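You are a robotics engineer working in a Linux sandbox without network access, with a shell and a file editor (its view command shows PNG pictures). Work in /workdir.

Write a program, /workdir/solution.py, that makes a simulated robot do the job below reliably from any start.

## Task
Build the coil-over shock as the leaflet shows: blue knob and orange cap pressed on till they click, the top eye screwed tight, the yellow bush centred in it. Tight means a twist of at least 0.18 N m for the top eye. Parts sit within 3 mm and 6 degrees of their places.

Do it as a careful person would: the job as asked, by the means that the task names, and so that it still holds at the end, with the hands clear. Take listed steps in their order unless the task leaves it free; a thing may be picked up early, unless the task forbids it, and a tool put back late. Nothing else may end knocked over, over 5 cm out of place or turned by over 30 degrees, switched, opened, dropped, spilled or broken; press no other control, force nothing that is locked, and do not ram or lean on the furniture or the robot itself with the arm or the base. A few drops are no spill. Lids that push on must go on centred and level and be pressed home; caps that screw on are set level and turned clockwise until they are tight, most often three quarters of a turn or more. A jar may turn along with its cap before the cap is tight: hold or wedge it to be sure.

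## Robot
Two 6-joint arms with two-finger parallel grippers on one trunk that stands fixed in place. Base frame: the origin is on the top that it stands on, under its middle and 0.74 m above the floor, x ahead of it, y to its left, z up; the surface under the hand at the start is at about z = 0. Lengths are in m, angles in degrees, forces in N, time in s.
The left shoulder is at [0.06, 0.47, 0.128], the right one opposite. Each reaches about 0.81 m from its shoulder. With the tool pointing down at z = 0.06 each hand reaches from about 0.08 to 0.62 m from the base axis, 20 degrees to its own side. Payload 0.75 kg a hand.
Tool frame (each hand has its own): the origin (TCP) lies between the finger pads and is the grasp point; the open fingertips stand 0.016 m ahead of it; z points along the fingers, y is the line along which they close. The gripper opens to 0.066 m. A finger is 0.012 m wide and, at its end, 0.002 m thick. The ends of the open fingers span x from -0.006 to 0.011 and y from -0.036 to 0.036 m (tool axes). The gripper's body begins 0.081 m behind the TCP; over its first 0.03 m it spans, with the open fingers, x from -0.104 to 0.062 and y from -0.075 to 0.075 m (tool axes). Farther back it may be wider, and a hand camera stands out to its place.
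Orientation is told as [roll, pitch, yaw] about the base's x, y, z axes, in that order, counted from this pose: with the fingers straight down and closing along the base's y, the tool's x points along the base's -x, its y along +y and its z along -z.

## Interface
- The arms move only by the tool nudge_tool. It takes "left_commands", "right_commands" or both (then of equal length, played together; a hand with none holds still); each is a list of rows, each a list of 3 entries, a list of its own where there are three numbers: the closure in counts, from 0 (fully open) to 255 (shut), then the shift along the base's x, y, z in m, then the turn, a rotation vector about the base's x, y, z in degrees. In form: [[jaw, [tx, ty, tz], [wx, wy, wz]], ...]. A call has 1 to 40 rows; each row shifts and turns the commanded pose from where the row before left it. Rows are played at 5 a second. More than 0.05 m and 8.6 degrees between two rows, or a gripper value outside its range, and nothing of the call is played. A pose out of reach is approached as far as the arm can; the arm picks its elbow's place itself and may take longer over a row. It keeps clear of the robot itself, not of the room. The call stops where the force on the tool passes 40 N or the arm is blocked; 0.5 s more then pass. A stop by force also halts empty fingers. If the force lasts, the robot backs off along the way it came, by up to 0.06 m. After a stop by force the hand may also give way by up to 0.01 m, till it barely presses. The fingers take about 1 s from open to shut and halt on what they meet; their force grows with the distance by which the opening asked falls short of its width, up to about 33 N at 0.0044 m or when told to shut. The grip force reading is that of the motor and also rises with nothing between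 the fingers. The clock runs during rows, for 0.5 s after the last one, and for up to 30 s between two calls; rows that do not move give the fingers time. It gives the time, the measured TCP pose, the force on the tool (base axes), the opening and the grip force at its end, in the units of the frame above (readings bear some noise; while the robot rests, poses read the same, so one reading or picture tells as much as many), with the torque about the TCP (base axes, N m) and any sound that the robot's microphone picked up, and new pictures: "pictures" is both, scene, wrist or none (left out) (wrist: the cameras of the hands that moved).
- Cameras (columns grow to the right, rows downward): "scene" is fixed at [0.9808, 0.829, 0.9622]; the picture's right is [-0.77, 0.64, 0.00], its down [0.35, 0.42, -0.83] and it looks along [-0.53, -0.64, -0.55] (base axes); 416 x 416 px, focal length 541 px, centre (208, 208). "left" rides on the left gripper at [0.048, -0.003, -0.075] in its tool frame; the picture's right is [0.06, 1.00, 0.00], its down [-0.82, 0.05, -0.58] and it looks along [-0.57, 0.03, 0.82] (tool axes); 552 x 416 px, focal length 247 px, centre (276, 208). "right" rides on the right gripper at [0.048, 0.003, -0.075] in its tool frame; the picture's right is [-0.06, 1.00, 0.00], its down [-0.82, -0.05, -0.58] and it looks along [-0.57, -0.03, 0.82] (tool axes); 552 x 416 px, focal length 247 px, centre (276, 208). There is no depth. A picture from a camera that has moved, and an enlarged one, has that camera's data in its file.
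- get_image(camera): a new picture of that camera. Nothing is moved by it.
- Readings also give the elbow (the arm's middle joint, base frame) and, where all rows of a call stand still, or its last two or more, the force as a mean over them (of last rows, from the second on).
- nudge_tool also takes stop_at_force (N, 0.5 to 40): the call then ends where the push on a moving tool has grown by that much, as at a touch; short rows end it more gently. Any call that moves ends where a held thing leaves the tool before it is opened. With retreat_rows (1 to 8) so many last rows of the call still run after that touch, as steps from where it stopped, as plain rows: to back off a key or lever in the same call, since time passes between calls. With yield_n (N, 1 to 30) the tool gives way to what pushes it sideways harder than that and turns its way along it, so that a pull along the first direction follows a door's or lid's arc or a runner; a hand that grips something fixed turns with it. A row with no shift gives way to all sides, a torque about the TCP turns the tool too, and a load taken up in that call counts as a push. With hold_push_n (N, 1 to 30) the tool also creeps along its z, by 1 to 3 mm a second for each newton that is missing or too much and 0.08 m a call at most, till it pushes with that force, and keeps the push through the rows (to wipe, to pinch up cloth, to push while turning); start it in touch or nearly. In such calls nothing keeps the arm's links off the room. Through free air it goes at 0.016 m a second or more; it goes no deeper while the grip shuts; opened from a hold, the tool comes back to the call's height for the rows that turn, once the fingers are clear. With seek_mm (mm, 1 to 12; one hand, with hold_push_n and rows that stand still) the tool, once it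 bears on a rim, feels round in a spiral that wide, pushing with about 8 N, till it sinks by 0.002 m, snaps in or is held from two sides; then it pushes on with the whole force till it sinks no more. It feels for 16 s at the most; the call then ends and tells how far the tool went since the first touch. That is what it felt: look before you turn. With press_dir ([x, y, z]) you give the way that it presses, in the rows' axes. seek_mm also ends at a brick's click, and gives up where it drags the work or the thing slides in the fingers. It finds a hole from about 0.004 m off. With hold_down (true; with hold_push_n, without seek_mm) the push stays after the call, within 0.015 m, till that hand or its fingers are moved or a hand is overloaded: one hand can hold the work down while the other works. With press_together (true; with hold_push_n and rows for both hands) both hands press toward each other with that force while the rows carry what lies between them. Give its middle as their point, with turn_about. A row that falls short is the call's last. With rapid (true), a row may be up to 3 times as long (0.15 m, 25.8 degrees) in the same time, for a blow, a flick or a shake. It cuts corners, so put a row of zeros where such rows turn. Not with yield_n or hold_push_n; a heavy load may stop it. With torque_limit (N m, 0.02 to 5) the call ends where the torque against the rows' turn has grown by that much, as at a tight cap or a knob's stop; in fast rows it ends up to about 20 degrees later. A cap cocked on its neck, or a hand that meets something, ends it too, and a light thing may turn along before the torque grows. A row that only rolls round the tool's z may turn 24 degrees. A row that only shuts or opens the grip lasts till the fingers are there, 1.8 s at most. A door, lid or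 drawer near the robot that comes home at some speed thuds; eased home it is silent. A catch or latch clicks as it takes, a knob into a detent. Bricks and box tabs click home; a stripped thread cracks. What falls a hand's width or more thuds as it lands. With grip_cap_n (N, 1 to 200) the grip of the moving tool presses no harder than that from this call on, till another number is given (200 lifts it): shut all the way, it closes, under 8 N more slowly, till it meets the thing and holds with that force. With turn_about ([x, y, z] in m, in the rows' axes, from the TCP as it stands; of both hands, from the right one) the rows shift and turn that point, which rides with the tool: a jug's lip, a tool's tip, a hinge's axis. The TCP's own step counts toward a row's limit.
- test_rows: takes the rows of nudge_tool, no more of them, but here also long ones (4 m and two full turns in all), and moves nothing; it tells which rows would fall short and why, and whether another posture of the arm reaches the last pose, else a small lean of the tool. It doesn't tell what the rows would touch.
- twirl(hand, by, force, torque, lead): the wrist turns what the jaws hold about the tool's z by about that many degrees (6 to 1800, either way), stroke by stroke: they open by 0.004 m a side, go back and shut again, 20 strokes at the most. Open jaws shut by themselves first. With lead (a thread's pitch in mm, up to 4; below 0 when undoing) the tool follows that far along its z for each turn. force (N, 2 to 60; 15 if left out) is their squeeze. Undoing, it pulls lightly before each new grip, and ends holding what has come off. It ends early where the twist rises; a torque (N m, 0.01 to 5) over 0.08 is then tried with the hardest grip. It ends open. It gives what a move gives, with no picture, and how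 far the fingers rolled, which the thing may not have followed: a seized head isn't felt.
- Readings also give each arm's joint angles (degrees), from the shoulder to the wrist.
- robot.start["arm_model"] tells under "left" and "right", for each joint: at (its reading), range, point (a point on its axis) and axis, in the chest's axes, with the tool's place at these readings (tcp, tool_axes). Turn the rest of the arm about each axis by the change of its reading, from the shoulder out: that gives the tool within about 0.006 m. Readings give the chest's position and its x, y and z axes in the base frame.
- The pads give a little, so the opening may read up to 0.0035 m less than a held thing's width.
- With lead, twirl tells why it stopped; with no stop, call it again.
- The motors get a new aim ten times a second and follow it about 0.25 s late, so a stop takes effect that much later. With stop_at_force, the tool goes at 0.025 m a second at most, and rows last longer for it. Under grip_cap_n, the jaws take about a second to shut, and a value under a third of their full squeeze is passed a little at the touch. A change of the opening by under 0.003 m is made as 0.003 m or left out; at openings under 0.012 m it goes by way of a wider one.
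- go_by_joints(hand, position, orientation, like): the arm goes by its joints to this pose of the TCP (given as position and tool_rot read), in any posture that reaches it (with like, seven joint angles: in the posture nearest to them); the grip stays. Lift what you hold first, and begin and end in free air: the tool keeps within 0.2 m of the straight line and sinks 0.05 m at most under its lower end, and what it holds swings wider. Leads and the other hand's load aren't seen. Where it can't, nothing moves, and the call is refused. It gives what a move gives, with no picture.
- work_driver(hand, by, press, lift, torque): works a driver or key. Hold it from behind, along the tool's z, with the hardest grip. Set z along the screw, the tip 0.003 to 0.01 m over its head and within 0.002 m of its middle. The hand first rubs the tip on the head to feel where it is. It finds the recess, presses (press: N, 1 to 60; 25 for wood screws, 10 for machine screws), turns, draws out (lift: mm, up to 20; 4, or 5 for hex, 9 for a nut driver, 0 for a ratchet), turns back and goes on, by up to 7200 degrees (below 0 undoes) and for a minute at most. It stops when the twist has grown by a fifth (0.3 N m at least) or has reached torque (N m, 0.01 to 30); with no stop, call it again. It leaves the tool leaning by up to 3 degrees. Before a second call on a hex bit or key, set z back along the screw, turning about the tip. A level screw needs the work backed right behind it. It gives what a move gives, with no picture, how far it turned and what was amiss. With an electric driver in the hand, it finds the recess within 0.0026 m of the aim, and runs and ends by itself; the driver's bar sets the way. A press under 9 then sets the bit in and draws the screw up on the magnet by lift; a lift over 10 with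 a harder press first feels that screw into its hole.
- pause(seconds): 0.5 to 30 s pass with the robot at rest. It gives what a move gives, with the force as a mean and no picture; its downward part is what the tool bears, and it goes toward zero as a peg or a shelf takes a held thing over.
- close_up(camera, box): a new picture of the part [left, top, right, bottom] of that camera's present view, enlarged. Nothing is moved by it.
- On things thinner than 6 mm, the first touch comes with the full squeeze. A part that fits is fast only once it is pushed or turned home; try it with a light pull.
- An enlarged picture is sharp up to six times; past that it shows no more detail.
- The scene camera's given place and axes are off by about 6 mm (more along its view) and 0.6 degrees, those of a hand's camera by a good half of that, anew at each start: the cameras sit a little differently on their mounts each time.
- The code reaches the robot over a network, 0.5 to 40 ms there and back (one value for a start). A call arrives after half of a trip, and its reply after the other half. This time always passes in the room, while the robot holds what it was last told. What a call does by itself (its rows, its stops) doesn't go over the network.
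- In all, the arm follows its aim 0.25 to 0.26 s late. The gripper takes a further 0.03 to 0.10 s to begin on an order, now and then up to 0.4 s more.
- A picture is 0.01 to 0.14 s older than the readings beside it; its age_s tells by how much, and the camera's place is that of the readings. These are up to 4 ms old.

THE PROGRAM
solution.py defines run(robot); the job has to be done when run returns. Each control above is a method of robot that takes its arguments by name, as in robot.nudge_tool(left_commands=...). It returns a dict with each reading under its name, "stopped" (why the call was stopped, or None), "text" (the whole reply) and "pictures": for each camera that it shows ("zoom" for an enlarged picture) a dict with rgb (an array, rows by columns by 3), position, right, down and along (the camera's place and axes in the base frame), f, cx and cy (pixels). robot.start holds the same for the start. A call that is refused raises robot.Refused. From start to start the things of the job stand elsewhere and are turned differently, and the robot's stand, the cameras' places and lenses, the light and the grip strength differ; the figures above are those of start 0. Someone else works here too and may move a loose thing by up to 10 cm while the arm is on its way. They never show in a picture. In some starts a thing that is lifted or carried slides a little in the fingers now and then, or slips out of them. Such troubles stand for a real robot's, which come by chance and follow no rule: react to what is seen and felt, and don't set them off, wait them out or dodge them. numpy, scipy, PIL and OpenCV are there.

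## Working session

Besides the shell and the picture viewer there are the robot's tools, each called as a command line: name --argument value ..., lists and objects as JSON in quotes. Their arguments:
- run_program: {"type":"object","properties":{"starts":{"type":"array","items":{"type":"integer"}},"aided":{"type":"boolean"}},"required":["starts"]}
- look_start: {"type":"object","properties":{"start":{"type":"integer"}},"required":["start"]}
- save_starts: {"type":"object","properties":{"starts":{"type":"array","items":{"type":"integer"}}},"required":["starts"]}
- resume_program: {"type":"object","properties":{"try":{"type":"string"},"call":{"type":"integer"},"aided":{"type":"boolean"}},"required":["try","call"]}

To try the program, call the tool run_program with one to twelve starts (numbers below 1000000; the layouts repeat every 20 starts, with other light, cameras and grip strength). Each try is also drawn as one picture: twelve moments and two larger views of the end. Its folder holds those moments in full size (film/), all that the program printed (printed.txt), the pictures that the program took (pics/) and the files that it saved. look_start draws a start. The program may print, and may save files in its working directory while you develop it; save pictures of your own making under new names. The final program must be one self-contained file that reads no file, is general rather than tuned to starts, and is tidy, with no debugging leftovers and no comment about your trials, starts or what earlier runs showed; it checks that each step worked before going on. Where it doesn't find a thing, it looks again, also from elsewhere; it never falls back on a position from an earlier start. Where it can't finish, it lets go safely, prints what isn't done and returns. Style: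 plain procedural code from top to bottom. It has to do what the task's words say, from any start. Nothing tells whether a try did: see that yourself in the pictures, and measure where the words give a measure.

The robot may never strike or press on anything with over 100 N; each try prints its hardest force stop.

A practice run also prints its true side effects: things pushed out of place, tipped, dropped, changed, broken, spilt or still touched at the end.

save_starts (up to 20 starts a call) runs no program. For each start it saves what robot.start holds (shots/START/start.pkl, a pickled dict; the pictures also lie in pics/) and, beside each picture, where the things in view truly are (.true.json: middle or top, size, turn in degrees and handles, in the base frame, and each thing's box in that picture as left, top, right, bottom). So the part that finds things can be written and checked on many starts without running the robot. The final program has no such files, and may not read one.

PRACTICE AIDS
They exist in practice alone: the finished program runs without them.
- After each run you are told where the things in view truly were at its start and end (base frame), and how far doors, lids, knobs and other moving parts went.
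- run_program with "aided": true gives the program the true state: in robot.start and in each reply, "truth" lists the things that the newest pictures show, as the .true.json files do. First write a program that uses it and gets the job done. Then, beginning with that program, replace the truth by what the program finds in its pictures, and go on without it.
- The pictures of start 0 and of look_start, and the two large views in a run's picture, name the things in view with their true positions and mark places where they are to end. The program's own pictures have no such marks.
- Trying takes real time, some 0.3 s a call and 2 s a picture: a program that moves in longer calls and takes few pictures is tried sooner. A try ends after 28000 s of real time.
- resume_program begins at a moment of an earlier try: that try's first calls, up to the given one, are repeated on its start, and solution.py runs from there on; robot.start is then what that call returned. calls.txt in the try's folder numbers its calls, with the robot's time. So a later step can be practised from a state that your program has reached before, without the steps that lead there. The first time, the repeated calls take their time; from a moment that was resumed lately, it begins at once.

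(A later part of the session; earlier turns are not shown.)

View /workdir/tmp/m0.png

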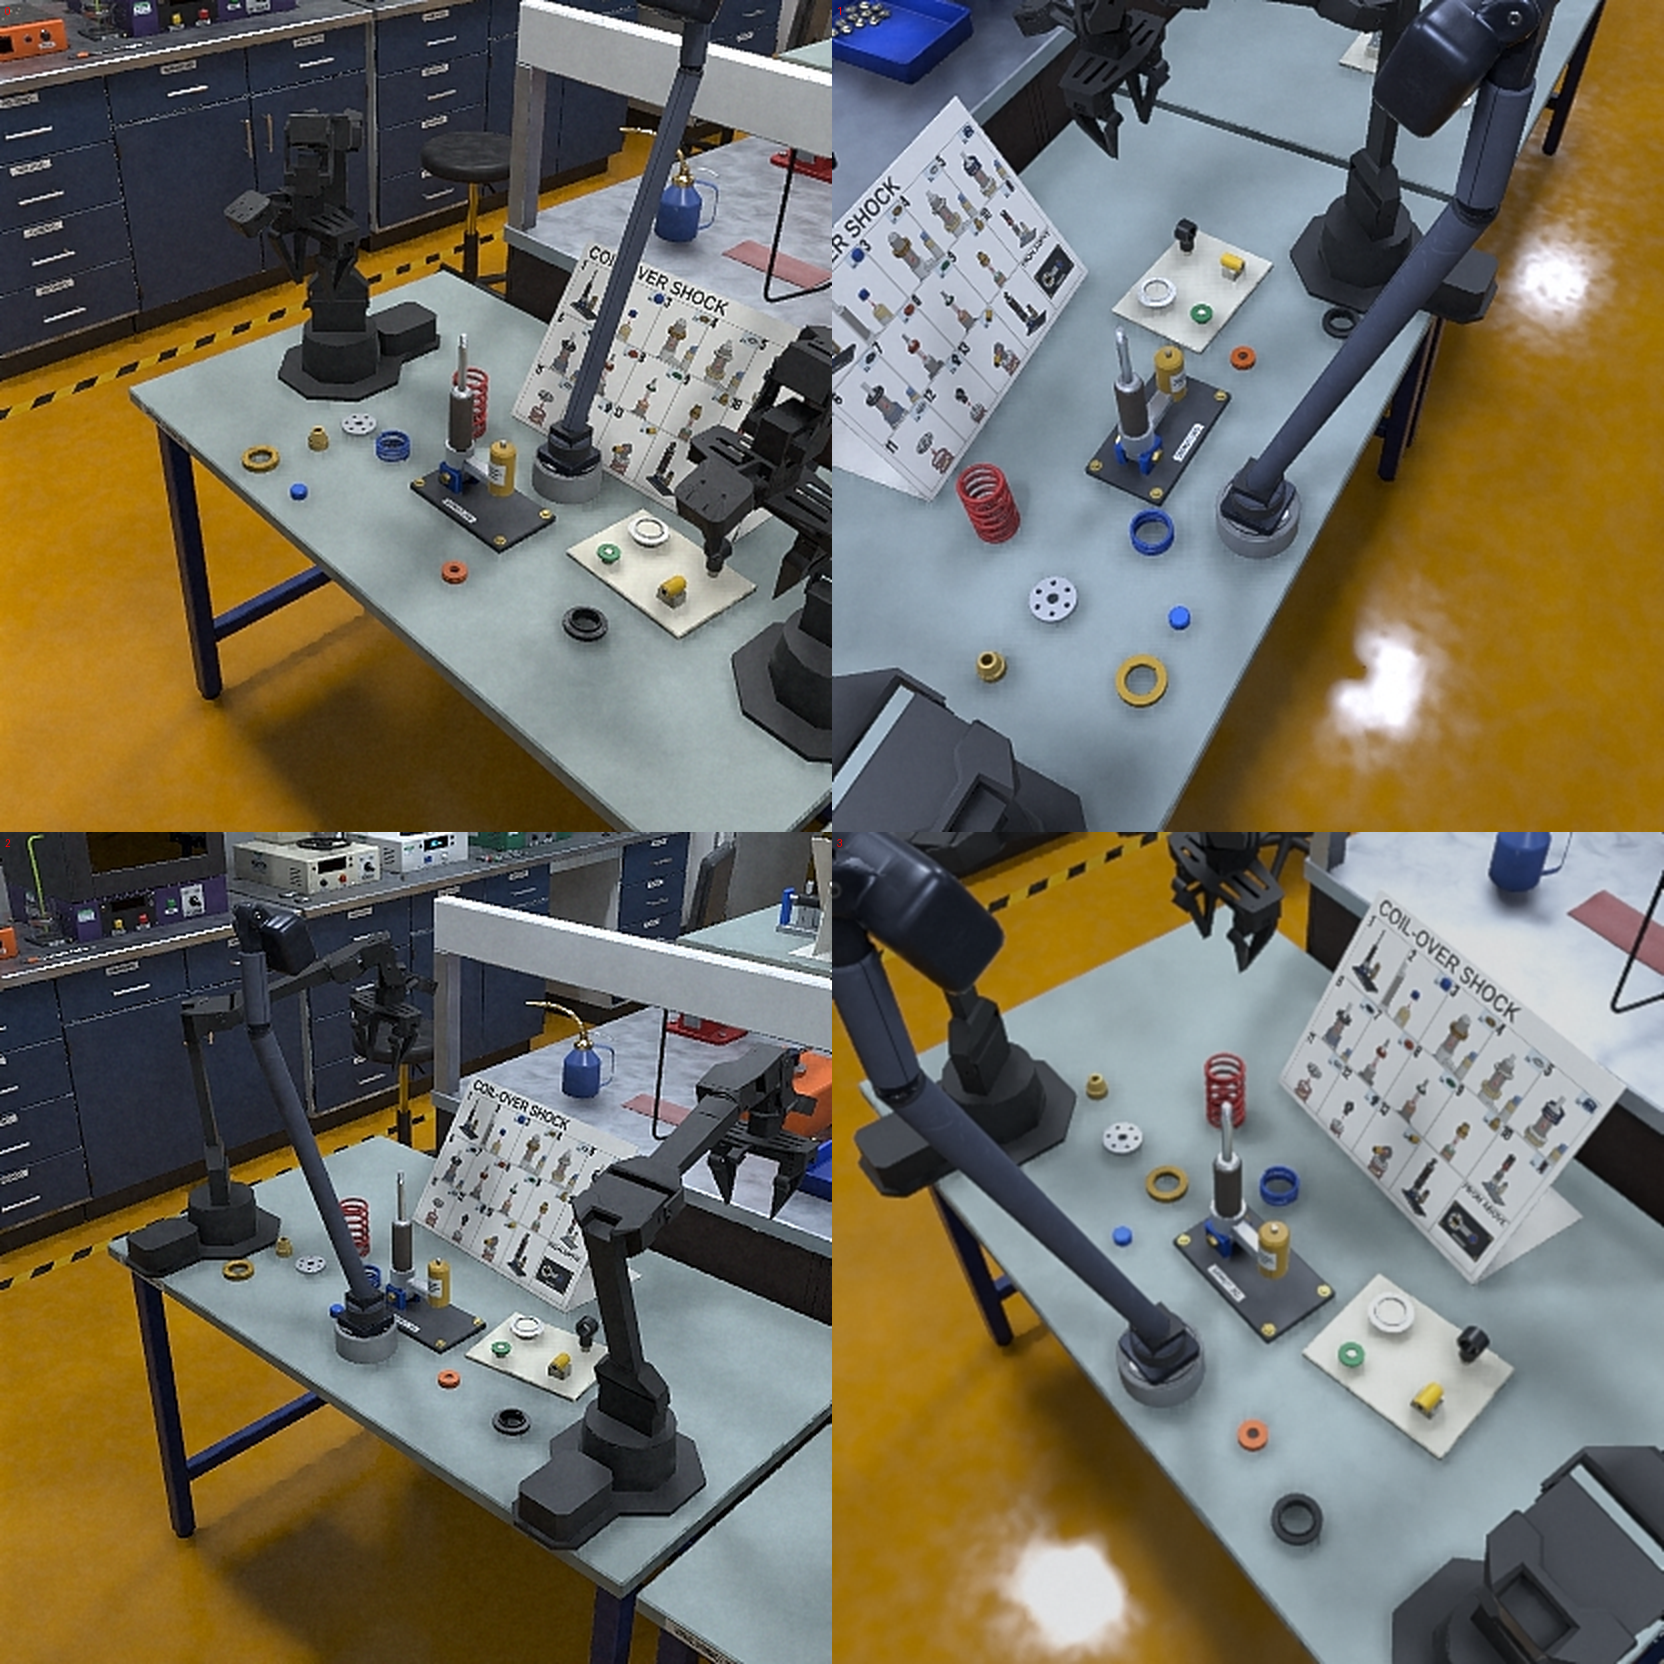

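View /workdir/tmp/m1.png

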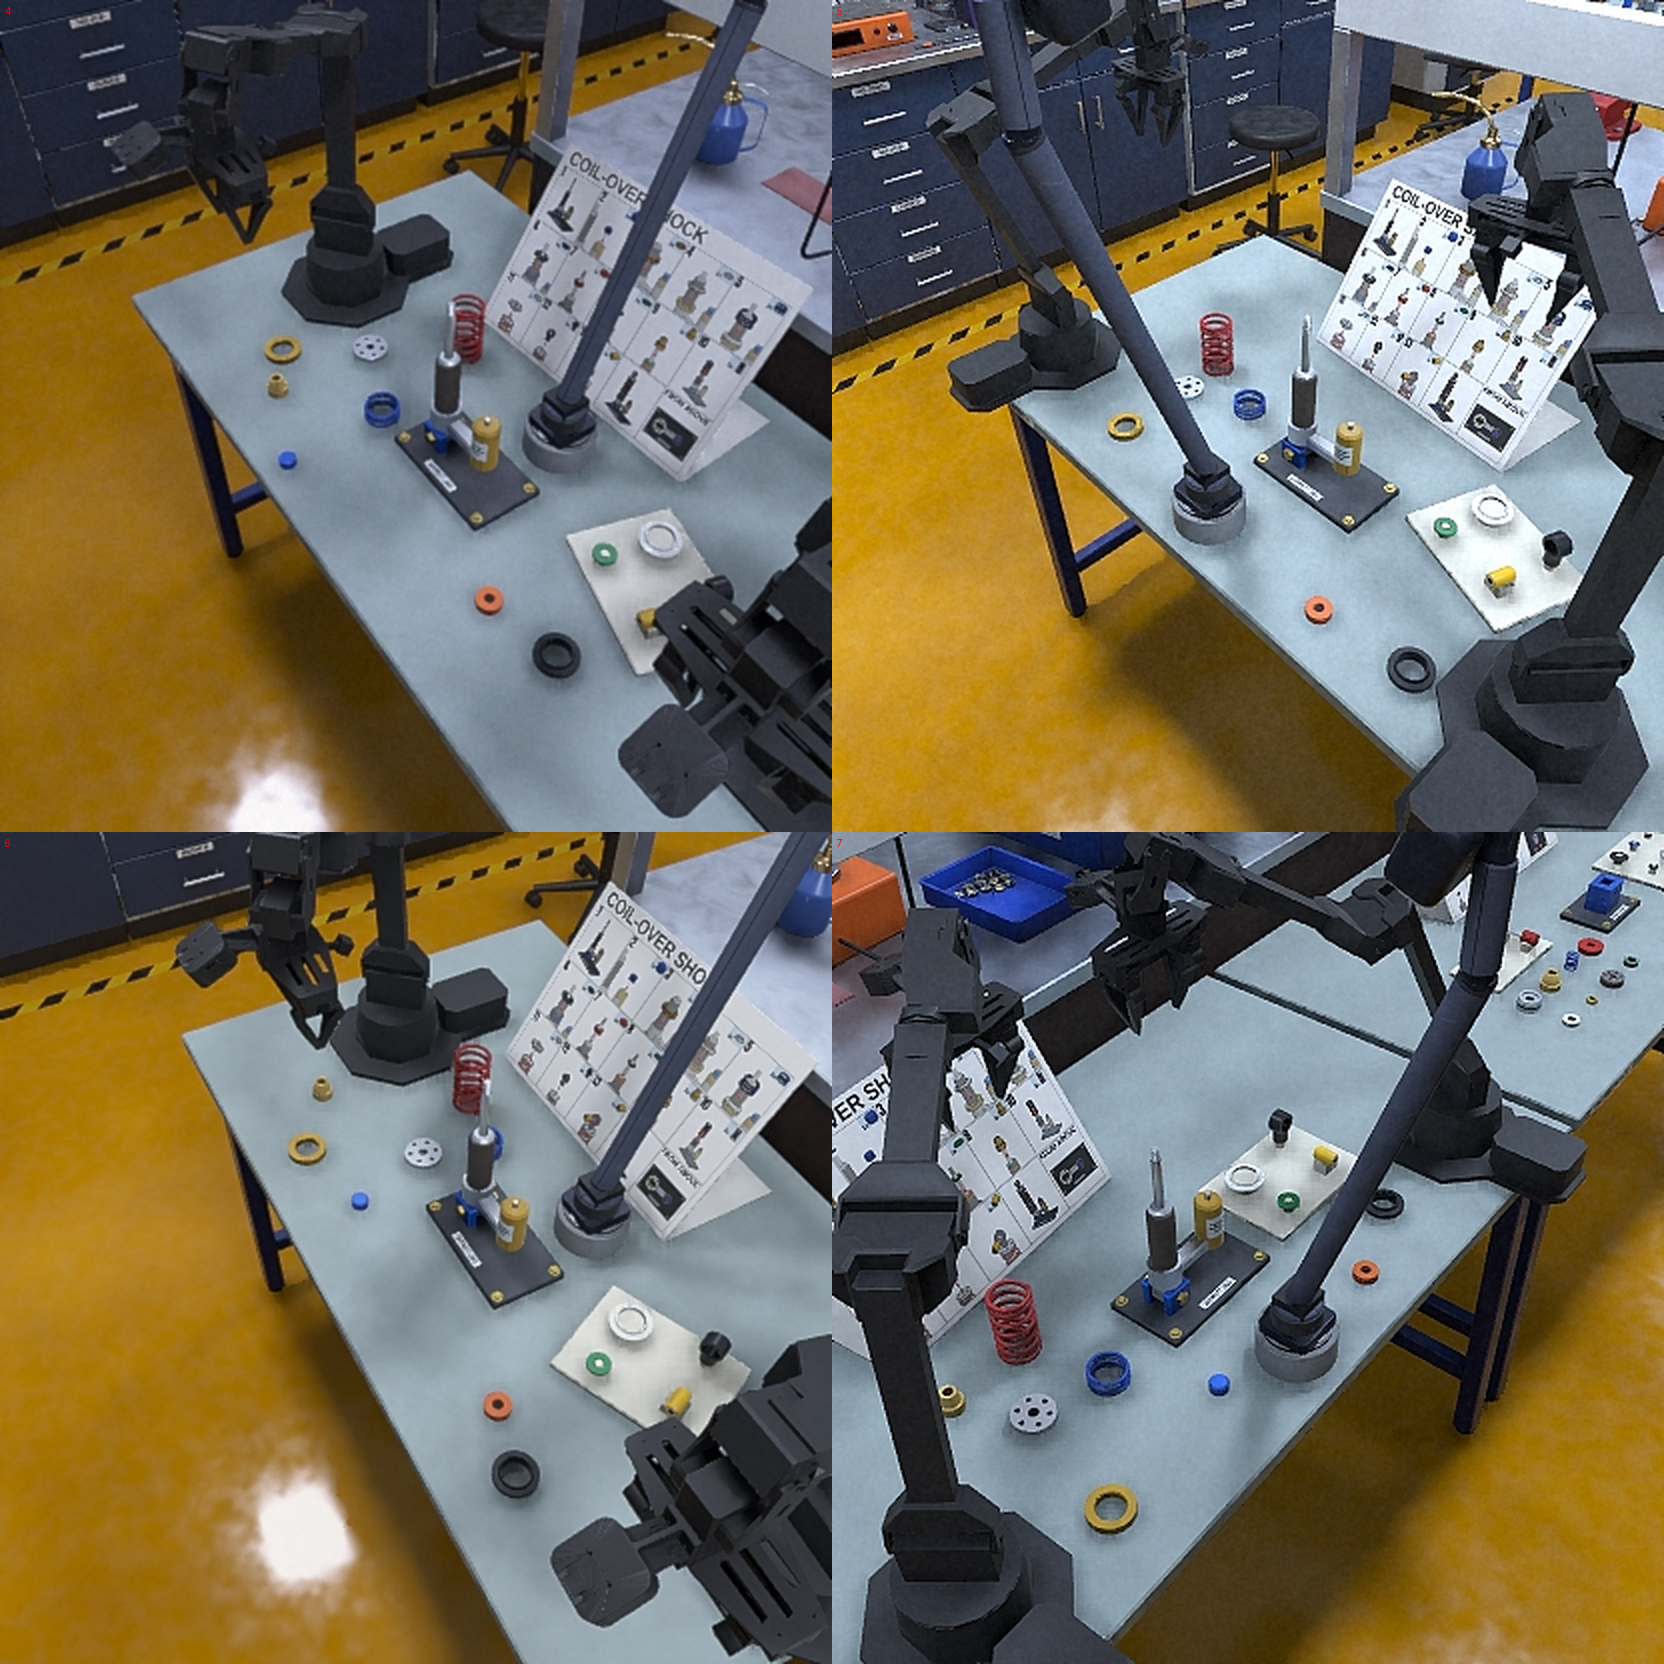

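```bash
cd /workdir; cat > solution.py <<'E'
import numpy as np
def run(robot):
    print(dir(robot))
    for box in ([260,40,416,196],[210,50,330,170],[300,90,416,206],[215,120,335,240],[290,140,410,260],[160,160,280,280],[160,170,240,250],[170,220,260,310],[240,280,350,390]):
        r=robot.close_up(camera='scene',box=box)
        print(r['text'], r['pictures']['zoom']['rgb'].shape)
E
```

```text
(no output)
```

run_program --starts '[3]' --aided true

```text
start 3: the program ran to its end; ended at 0 s after 9 calls; force stops 0; side effects: none; picture: runs/003_start3/film.png
truly, at the start (base frame, m): preload ring middle [0.166, 0.216, 0.006], turned -54.0 degrees; thrust seat middle [0.25, -0.12, 0.027], turned -81.0 degrees; helper spring middle [0.275, 0.116, 0.014], turned -81.0 degrees; spring coupler middle [0.003, -0.236, 0.009], turned -123.0 degrees; travel packer middle [0.175, -0.132, 0.025], turned -81.0 degrees; bump cone middle [0.19, 0.418, 0.015], turned -126.0 degrees; main spring middle [0.303, 0.266, 0.051], turned -96.0 degrees; top perch middle [0.164, 0.316, 0.007], turned -104.0 degrees; eye bush middle [0.202, -0.229, 0.032], turned -81.0 degrees; body cap middle [0.028, -0.133, 0.006], turned -94.0 degrees; top eye middle [0.281, -0.216, 0.046], turned -81.0 degrees; adjuster knob middle [0.071, 0.182, 0.008], turned -115.0 degrees; leaflet middle [0.48, 0.054, 0.133], turned -95.0 degrees; spring board middle [0.228, -0.174, 0.014], turned -81.0 degrees
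truly, at the end (base frame, m): preload ring middle [0.166, 0.216, 0.006], turned -54.0 degrees; thrust seat middle [0.25, -0.12, 0.027], turned -81.0 degrees; helper spring middle [0.275, 0.116, 0.014], turned -81.0 degrees; spring coupler middle [0.003, -0.236, 0.009], turned -123.0 degrees; travel packer middle [0.175, -0.132, 0.025], turned -81.0 degrees; bump cone middle [0.19, 0.418, 0.015], turned -126.0 degrees; main spring middle [0.303, 0.266, 0.051], turned -96.0 degrees; top perch middle [0.164, 0.316, 0.007], turned -104.0 degrees; eye bush middle [0.202, -0.229, 0.032], turned -81.0 degrees; body cap middle [0.028, -0.133, 0.006], turned -94.0 degrees; top eye middle [0.281, -0.216, 0.046], turned -81.0 degrees; adjuster knob middle [0.071, 0.182, 0.008], turned -115.0 degrees; leaflet middle [0.48, 0.054, 0.133], turned -95.0 degrees; spring board middle [0.228, -0.174, 0.014], turned -81.0 degrees
['Refused', '__class__', '__copy__', '__deepcopy__', '__delattr__', '__dict__', '__dir__', '__doc__', '__eq__', '__firstlineno__', '__format__', '__ge__', '__getattr__', '__getattribute__', '__getstate__', '__gt__', '__hash__', '__init__', '__init_subclass__', '__le__', '__lt__', '__module__', '__ne__', '__new__', '__reduce__', '__reduce_ex__', '__repr__', '__setattr__', '__sizeof__', '__static_attributes__', '__str__', '__subclasshook__', '__weakref__', '_answer', '_n', 'start']
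2.67 times; it has an f, cx and cy of its own (416, 416, 3)
3.47 times; it has an f, cx and cy of its own (416, 416, 3)
3.59 times; it has an f, cx and cy of its own (416, 416, 3)
3.47 times; it has an f, cx and cy of its own (416, 416, 3)
3.47 times; it has an f, cx and cy of its own (416, 416, 3)
3.47 times; it has an f, cx and cy of its own (416, 416, 3)
5.20 times; it has an f, cx and cy of its own (416, 416, 3)
4.62 times; it has an f, cx and cy of its own (416, 416, 3)
3.78 times; it has an f, cx and cy of its own (416, 416, 3)
```

```bash
cd /workdir; ls -R runs/003_start3; cat runs/003_start3/calls.txt; cat > tmp/mont.py <<'E'
import sys
from PIL import Image, ImageDraw
def mont(files,out,cols=2,scale=2):
    ims=[Image.open(f).convert('RGB') for f in files]
    w=int(max(i.width for i in ims)*scale);h=int(max(i.height for i in ims)*scale)
    rows=(len(ims)+cols-1)//cols
    M=Image.new('RGB',(w*cols,h*rows))
    for k,i in enumerate(ims):
        a=i.resize((int(i.width*scale),int(i.height*scale)),Image.LANCZOS)
        ImageDraw.Draw(a).text((3,3),files[k].split('/')[-1],fill='red')
        M.paste(a,((k%cols)*w,(k//cols)*h))
    M.save(out)
if __name__=='__main__':
    mont(sys.argv[4:],sys.argv[1],int(sys.argv[2]),float(sys.argv[3]))
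E
python3 tmp/mont.py tmp/a.png 2 2 $(ls runs/003_start3/pics/*zoom*.png | sed -n 2,5p);  python3 tmp/mont.py tmp/b.png 2 1.6 $(ls runs/003_start3/pics/*zoom*.png | sed -n 6,9p)
```

```text
runs/003_start3:
calls.txt
film
film.png
pics
printed.txt
solution.py

runs/003_start3/film:
00_0s.png
01_0s.png
02_0s.png
03_0s.png
04_0s.png
05_0s.png
06_0s.png
07_0s.png
08_0s.png
09_0s.png
10_0s.png
11_0s.png

runs/003_start3/pics:
000_left.json
000_left.png
000_right.json
000_right.png
000_scene.json
000_scene.png
001_zoom.json
001_zoom.png
002_zoom.json
002_zoom.png
003_zoom.json
003_zoom.png
004_zoom.json
004_zoom.png
005_zoom.json
005_zoom.png
006_zoom.json
006_zoom.png
007_zoom.json
007_zoom.png
008_zoom.json
008_zoom.png
009_zoom.json
009_zoom.png
1 0.0 s close_up
2 0.1 s close_up
3 0.1 s close_up
4 0.1 s close_up
5 0.2 s close_up
6 0.2 s close_up
7 0.2 s close_up
8 0.3 s close_up
9 0.3 s close_up
```

View /workdir/tmp/a.png

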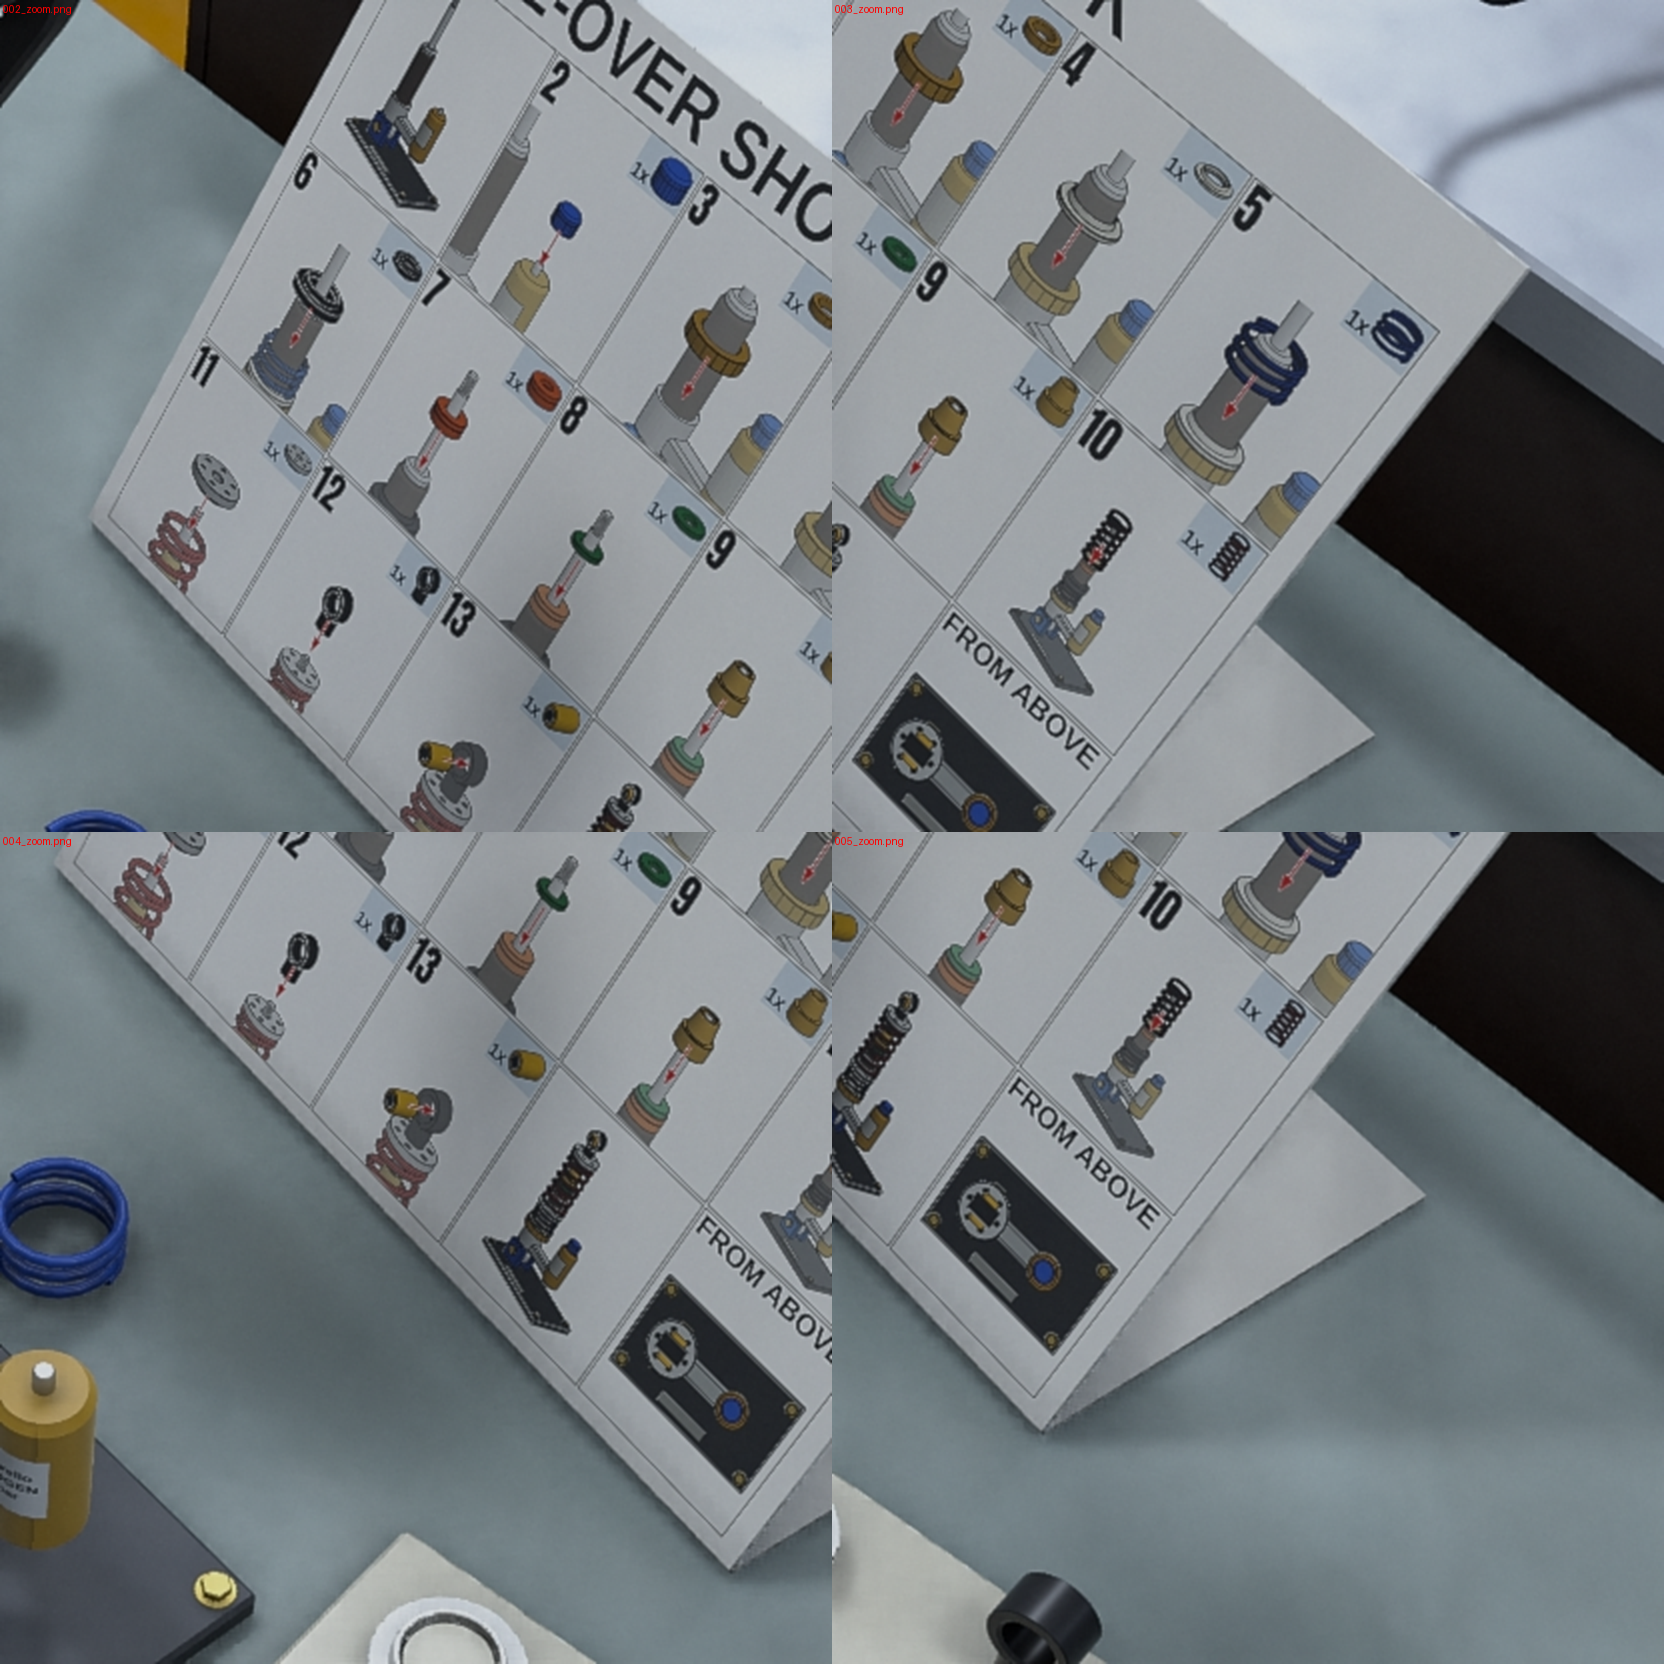

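View /workdir/tmp/b.png

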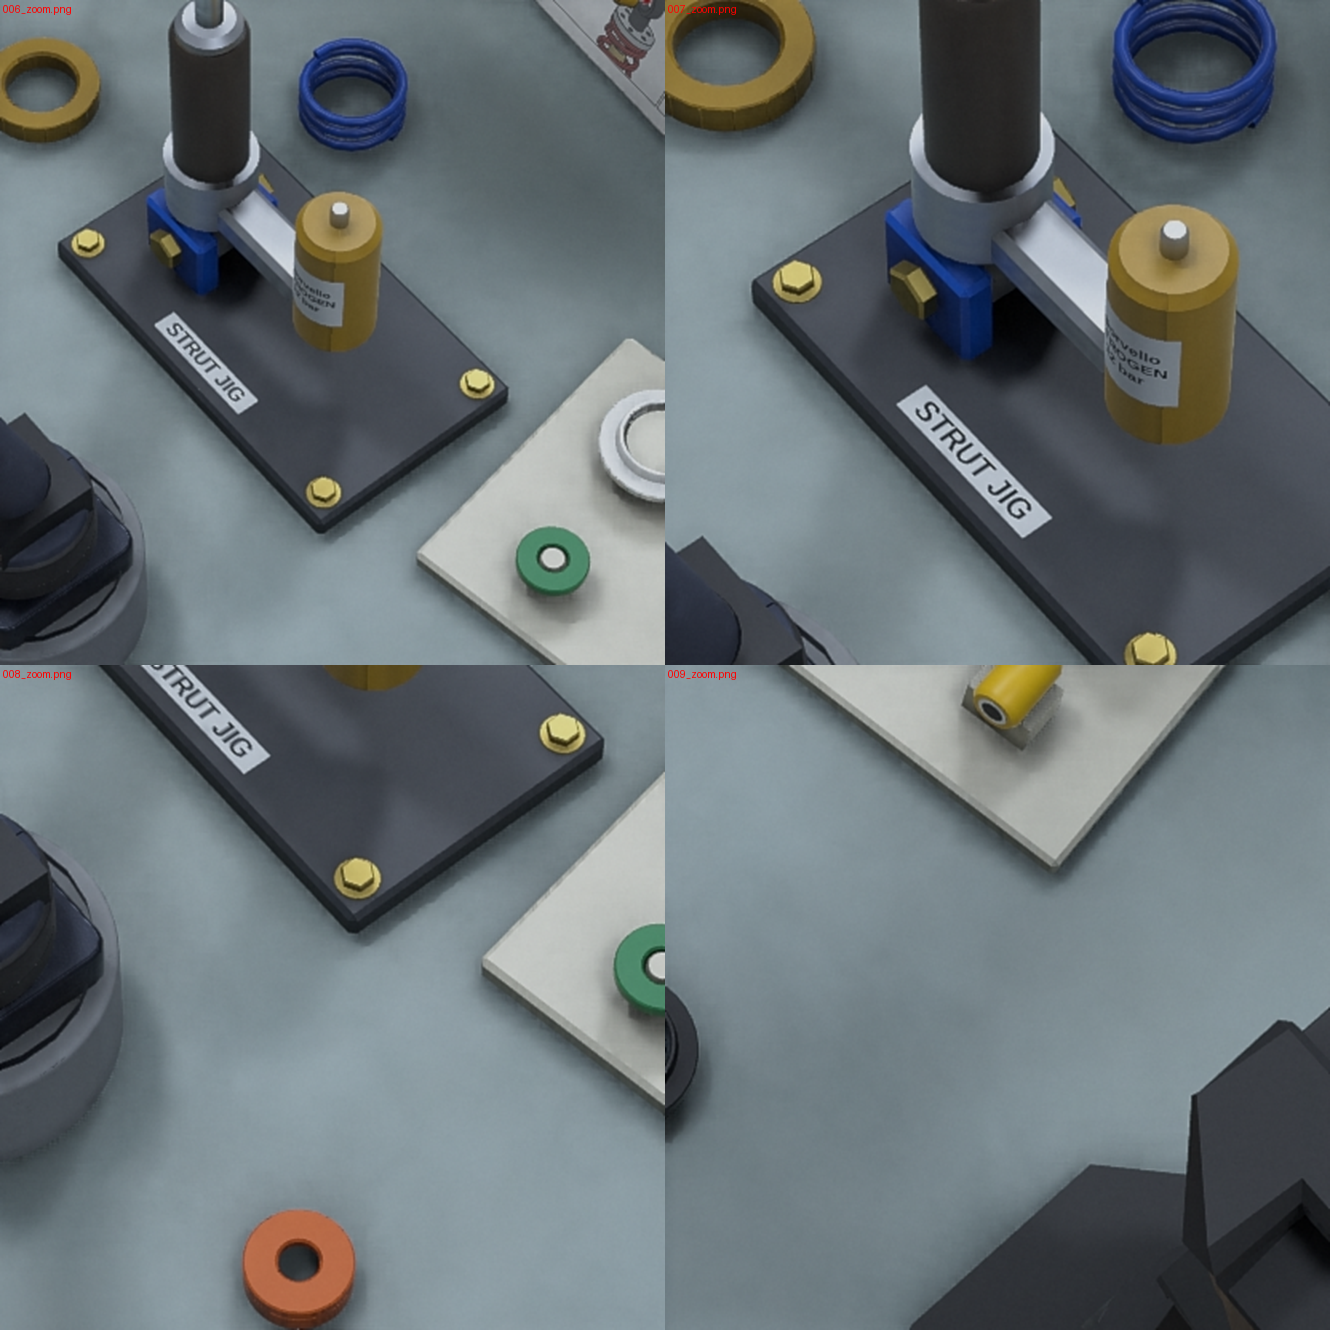

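View /workdir/runs/003_start3/film.png

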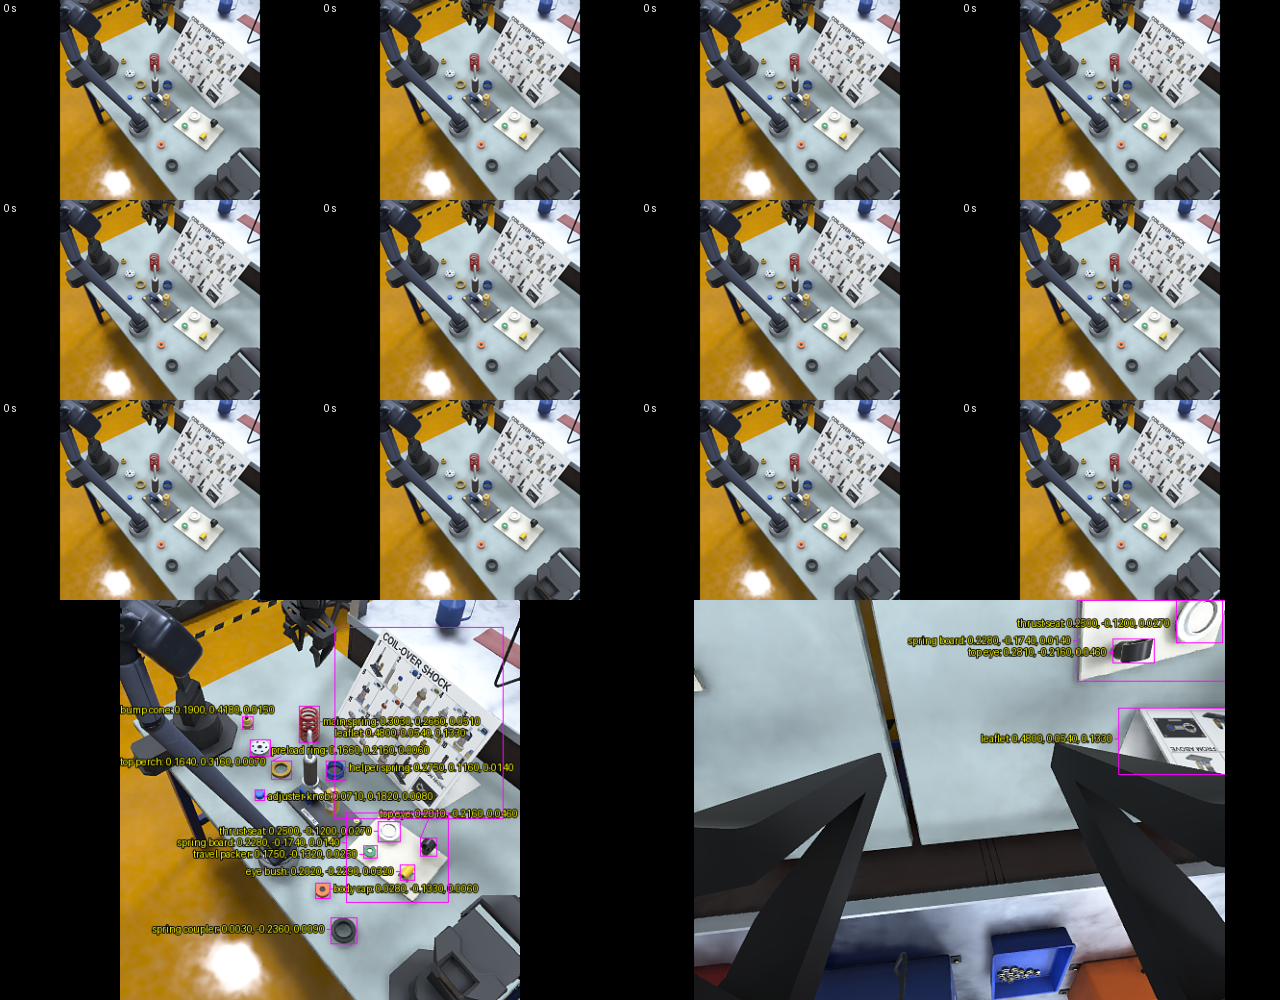

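```bash
cd /workdir; cat > solution.py <<'E'
import numpy as np, os, sys, pickle
def run(robot):
    print(os.getcwd(), os.listdir('.'), os.path.exists('/workdir/tmp'), os.cpu_count())
    P=robot.start['pictures']['scene']
    def proj(X):
        d=np.array(X)-P['position']; z=d@P['along']
        return P['cx']+P['f']*(d@P['right'])/z, P['cy']+P['f']*(d@P['down'])/z
    T={t['name']:t for t in robot.start['truth']} if isinstance(robot.start['truth'],list) else robot.start['truth']
    print(robot.start['truth'])
E
cat runs/003_start3/pics/006_zoom.json; echo; cat runs/003_start3/pics/000_scene.json
```

```text
{"position": [-0.2596, -0.4779, 1.011], "right": [0.7769, -0.6296, 0.0], "down": [-0.5163, -0.6371, -0.5724], "along": [0.3604, 0.4447, -0.82], "f": 1686.7, "cx": 166.4, "cy": 166.4, "age_s": 0.023}
{"position": [-0.2596, -0.4779, 1.011], "right": [0.7769, -0.6296, 0.0], "down": [-0.5163, -0.6371, -0.5724], "along": [0.3604, 0.4447, -0.82], "f": 486.6, "cx": 208.0, "cy": 208.0, "age_s": 0.036}
```

run_program --starts '[16]' --aided true

```text
start 16: the program ran to its end; ended at 0 s after 0 calls; force stops 0; side effects: none; picture: runs/004_start16/film.png
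truly, at the start (base frame, m): preload ring middle [0.204, -0.348, 0.006], turned 83.0 degrees; thrust seat middle [0.016, 0.187, 0.027], turned 98.0 degrees; helper spring middle [0.224, -0.179, 0.014], turned 95.0 degrees; spring coupler middle [0.313, 0.197, 0.009], turned 101.0 degrees; travel packer middle [0.091, 0.198, 0.025], turned 98.0 degrees; bump cone middle [0.088, -0.344, 0.015], turned 97.0 degrees; main spring middle [0.061, -0.242, 0.051], turned 104.0 degrees; top perch middle [0.163, -0.267, 0.007], turned 79.0 degrees; eye bush middle [0.067, 0.295, 0.032], turned 98.0 degrees; body cap middle [0.307, 0.107, 0.006], turned 77.0 degrees; top eye middle [-0.013, 0.284, 0.046], turned 98.0 degrees; adjuster knob middle [0.309, -0.174, 0.008], turned 68.0 degrees
truly, at the end (base frame, m): preload ring middle [0.204, -0.348, 0.006], turned 83.0 degrees; thrust seat middle [0.016, 0.187, 0.027], turned 98.0 degrees; helper spring middle [0.224, -0.179, 0.014], turned 95.0 degrees; spring coupler middle [0.313, 0.197, 0.009], turned 101.0 degrees; travel packer middle [0.091, 0.198, 0.025], turned 98.0 degrees; bump cone middle [0.088, -0.344, 0.015], turned 97.0 degrees; main spring middle [0.061, -0.242, 0.051], turned 104.0 degrees; top perch middle [0.163, -0.267, 0.007], turned 79.0 degrees; eye bush middle [0.067, 0.295, 0.032], turned 98.0 degrees; body cap middle [0.307, 0.107, 0.006], turned 77.0 degrees; top eye middle [-0.013, 0.284, 0.046], turned 98.0 degrees; adjuster knob middle [0.309, -0.174, 0.008], turned 68.0 degrees
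/workdir/runs/004_start16 ['.link', 'solution.py', 'printed.txt', 'pics'] True 2
[{'name': 'preload ring', 'centre': [0.204, -0.348, 0.006], 'size': [0.056, 0.056, 0.012], 'yaw': 83.0, 'tilt': 0, 'foot_top_z': [0.0, 0.012]}, {'name': 'thrust seat', 'centre': [0.016, 0.187, 0.027], 'size': [0.055, 0.055, 0.009], 'yaw': 98.0, 'tilt': 0, 'foot_top_z': [0.022, 0.031]}, {'name': 'helper spring', 'centre': [0.224, -0.179, 0.014], 'size': [0.052, 0.052, 0.028], 'yaw': 95.0, 'tilt': 0, 'foot_top_z': [0.0, 0.028]}, {'name': 'spring coupler', 'centre': [0.313, 0.197, 0.009], 'size': [0.055, 0.055, 0.018], 'yaw': 101.0, 'tilt': 0, 'foot_top_z': [0.0, 0.018]}, {'name': 'travel packer', 'centre': [0.091, 0.198, 0.025], 'size': [0.031, 0.031, 0.005], 'yaw': 98.0, 'tilt': 0, 'foot_top_z': [0.022, 0.027]}, {'name': 'bump cone', 'centre': [0.088, -0.344, 0.015], 'size': [0.031, 0.031, 0.03], 'yaw': 97.0, 'tilt': 0, 'foot_top_z': [0.0, 0.03]}, {'name': 'main spring', 'centre': [0.061, -0.242, 0.051], 'size': [0.055, 0.055, 0.102], 'yaw': 104.0, 'tilt': 0, 'foot_top_z': [0.0, 0.102]}, {'name': 'top perch', 'centre': [0.163, -0.267, 0.007], 'size': [0.055, 0.055, 0.013], 'yaw': 79.0, 'tilt': 0, 'foot_top_z': [0.0, 0.013]}, {'name': 'eye bush', 'centre': [0.067, 0.295, 0.032], 'size': [0.02, 0.032, 0.02], 'yaw': 98.0, 'tilt': 6, 'foot_top_z': [0.021, 0.043]}, {'name': 'body cap', 'centre': [0.307, 0.107, 0.006], 'size': [0.034, 0.034, 0.012], 'yaw': 77.0, 'tilt': 0, 'foot_top_z': [0.0, 0.012]}, {'name': 'top eye', 'centre': [-0.013, 0.284, 0.046], 'size': [0.032, 0.022, 0.047], 'yaw': 98.0, 'tilt': 0, 'foot_top_z': [0.022, 0.069]}, {'name': 'adjuster knob', 'centre': [0.309, -0.174, 0.008], 'size': [0.024, 0.024, 0.015], 'yaw': 68.0, 'tilt': 0, 'foot_top_z': [0.0, 0.015]}]
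```

```bash
cd /workdir; python3 tmp/mont.py tmp/a.png 3 1.3 $(for s in 8 9 10 11 12 13 14 15 16 17 18 19; do echo shots/$s/pics/000_scene.png; done)
```

```text
(no output)
```

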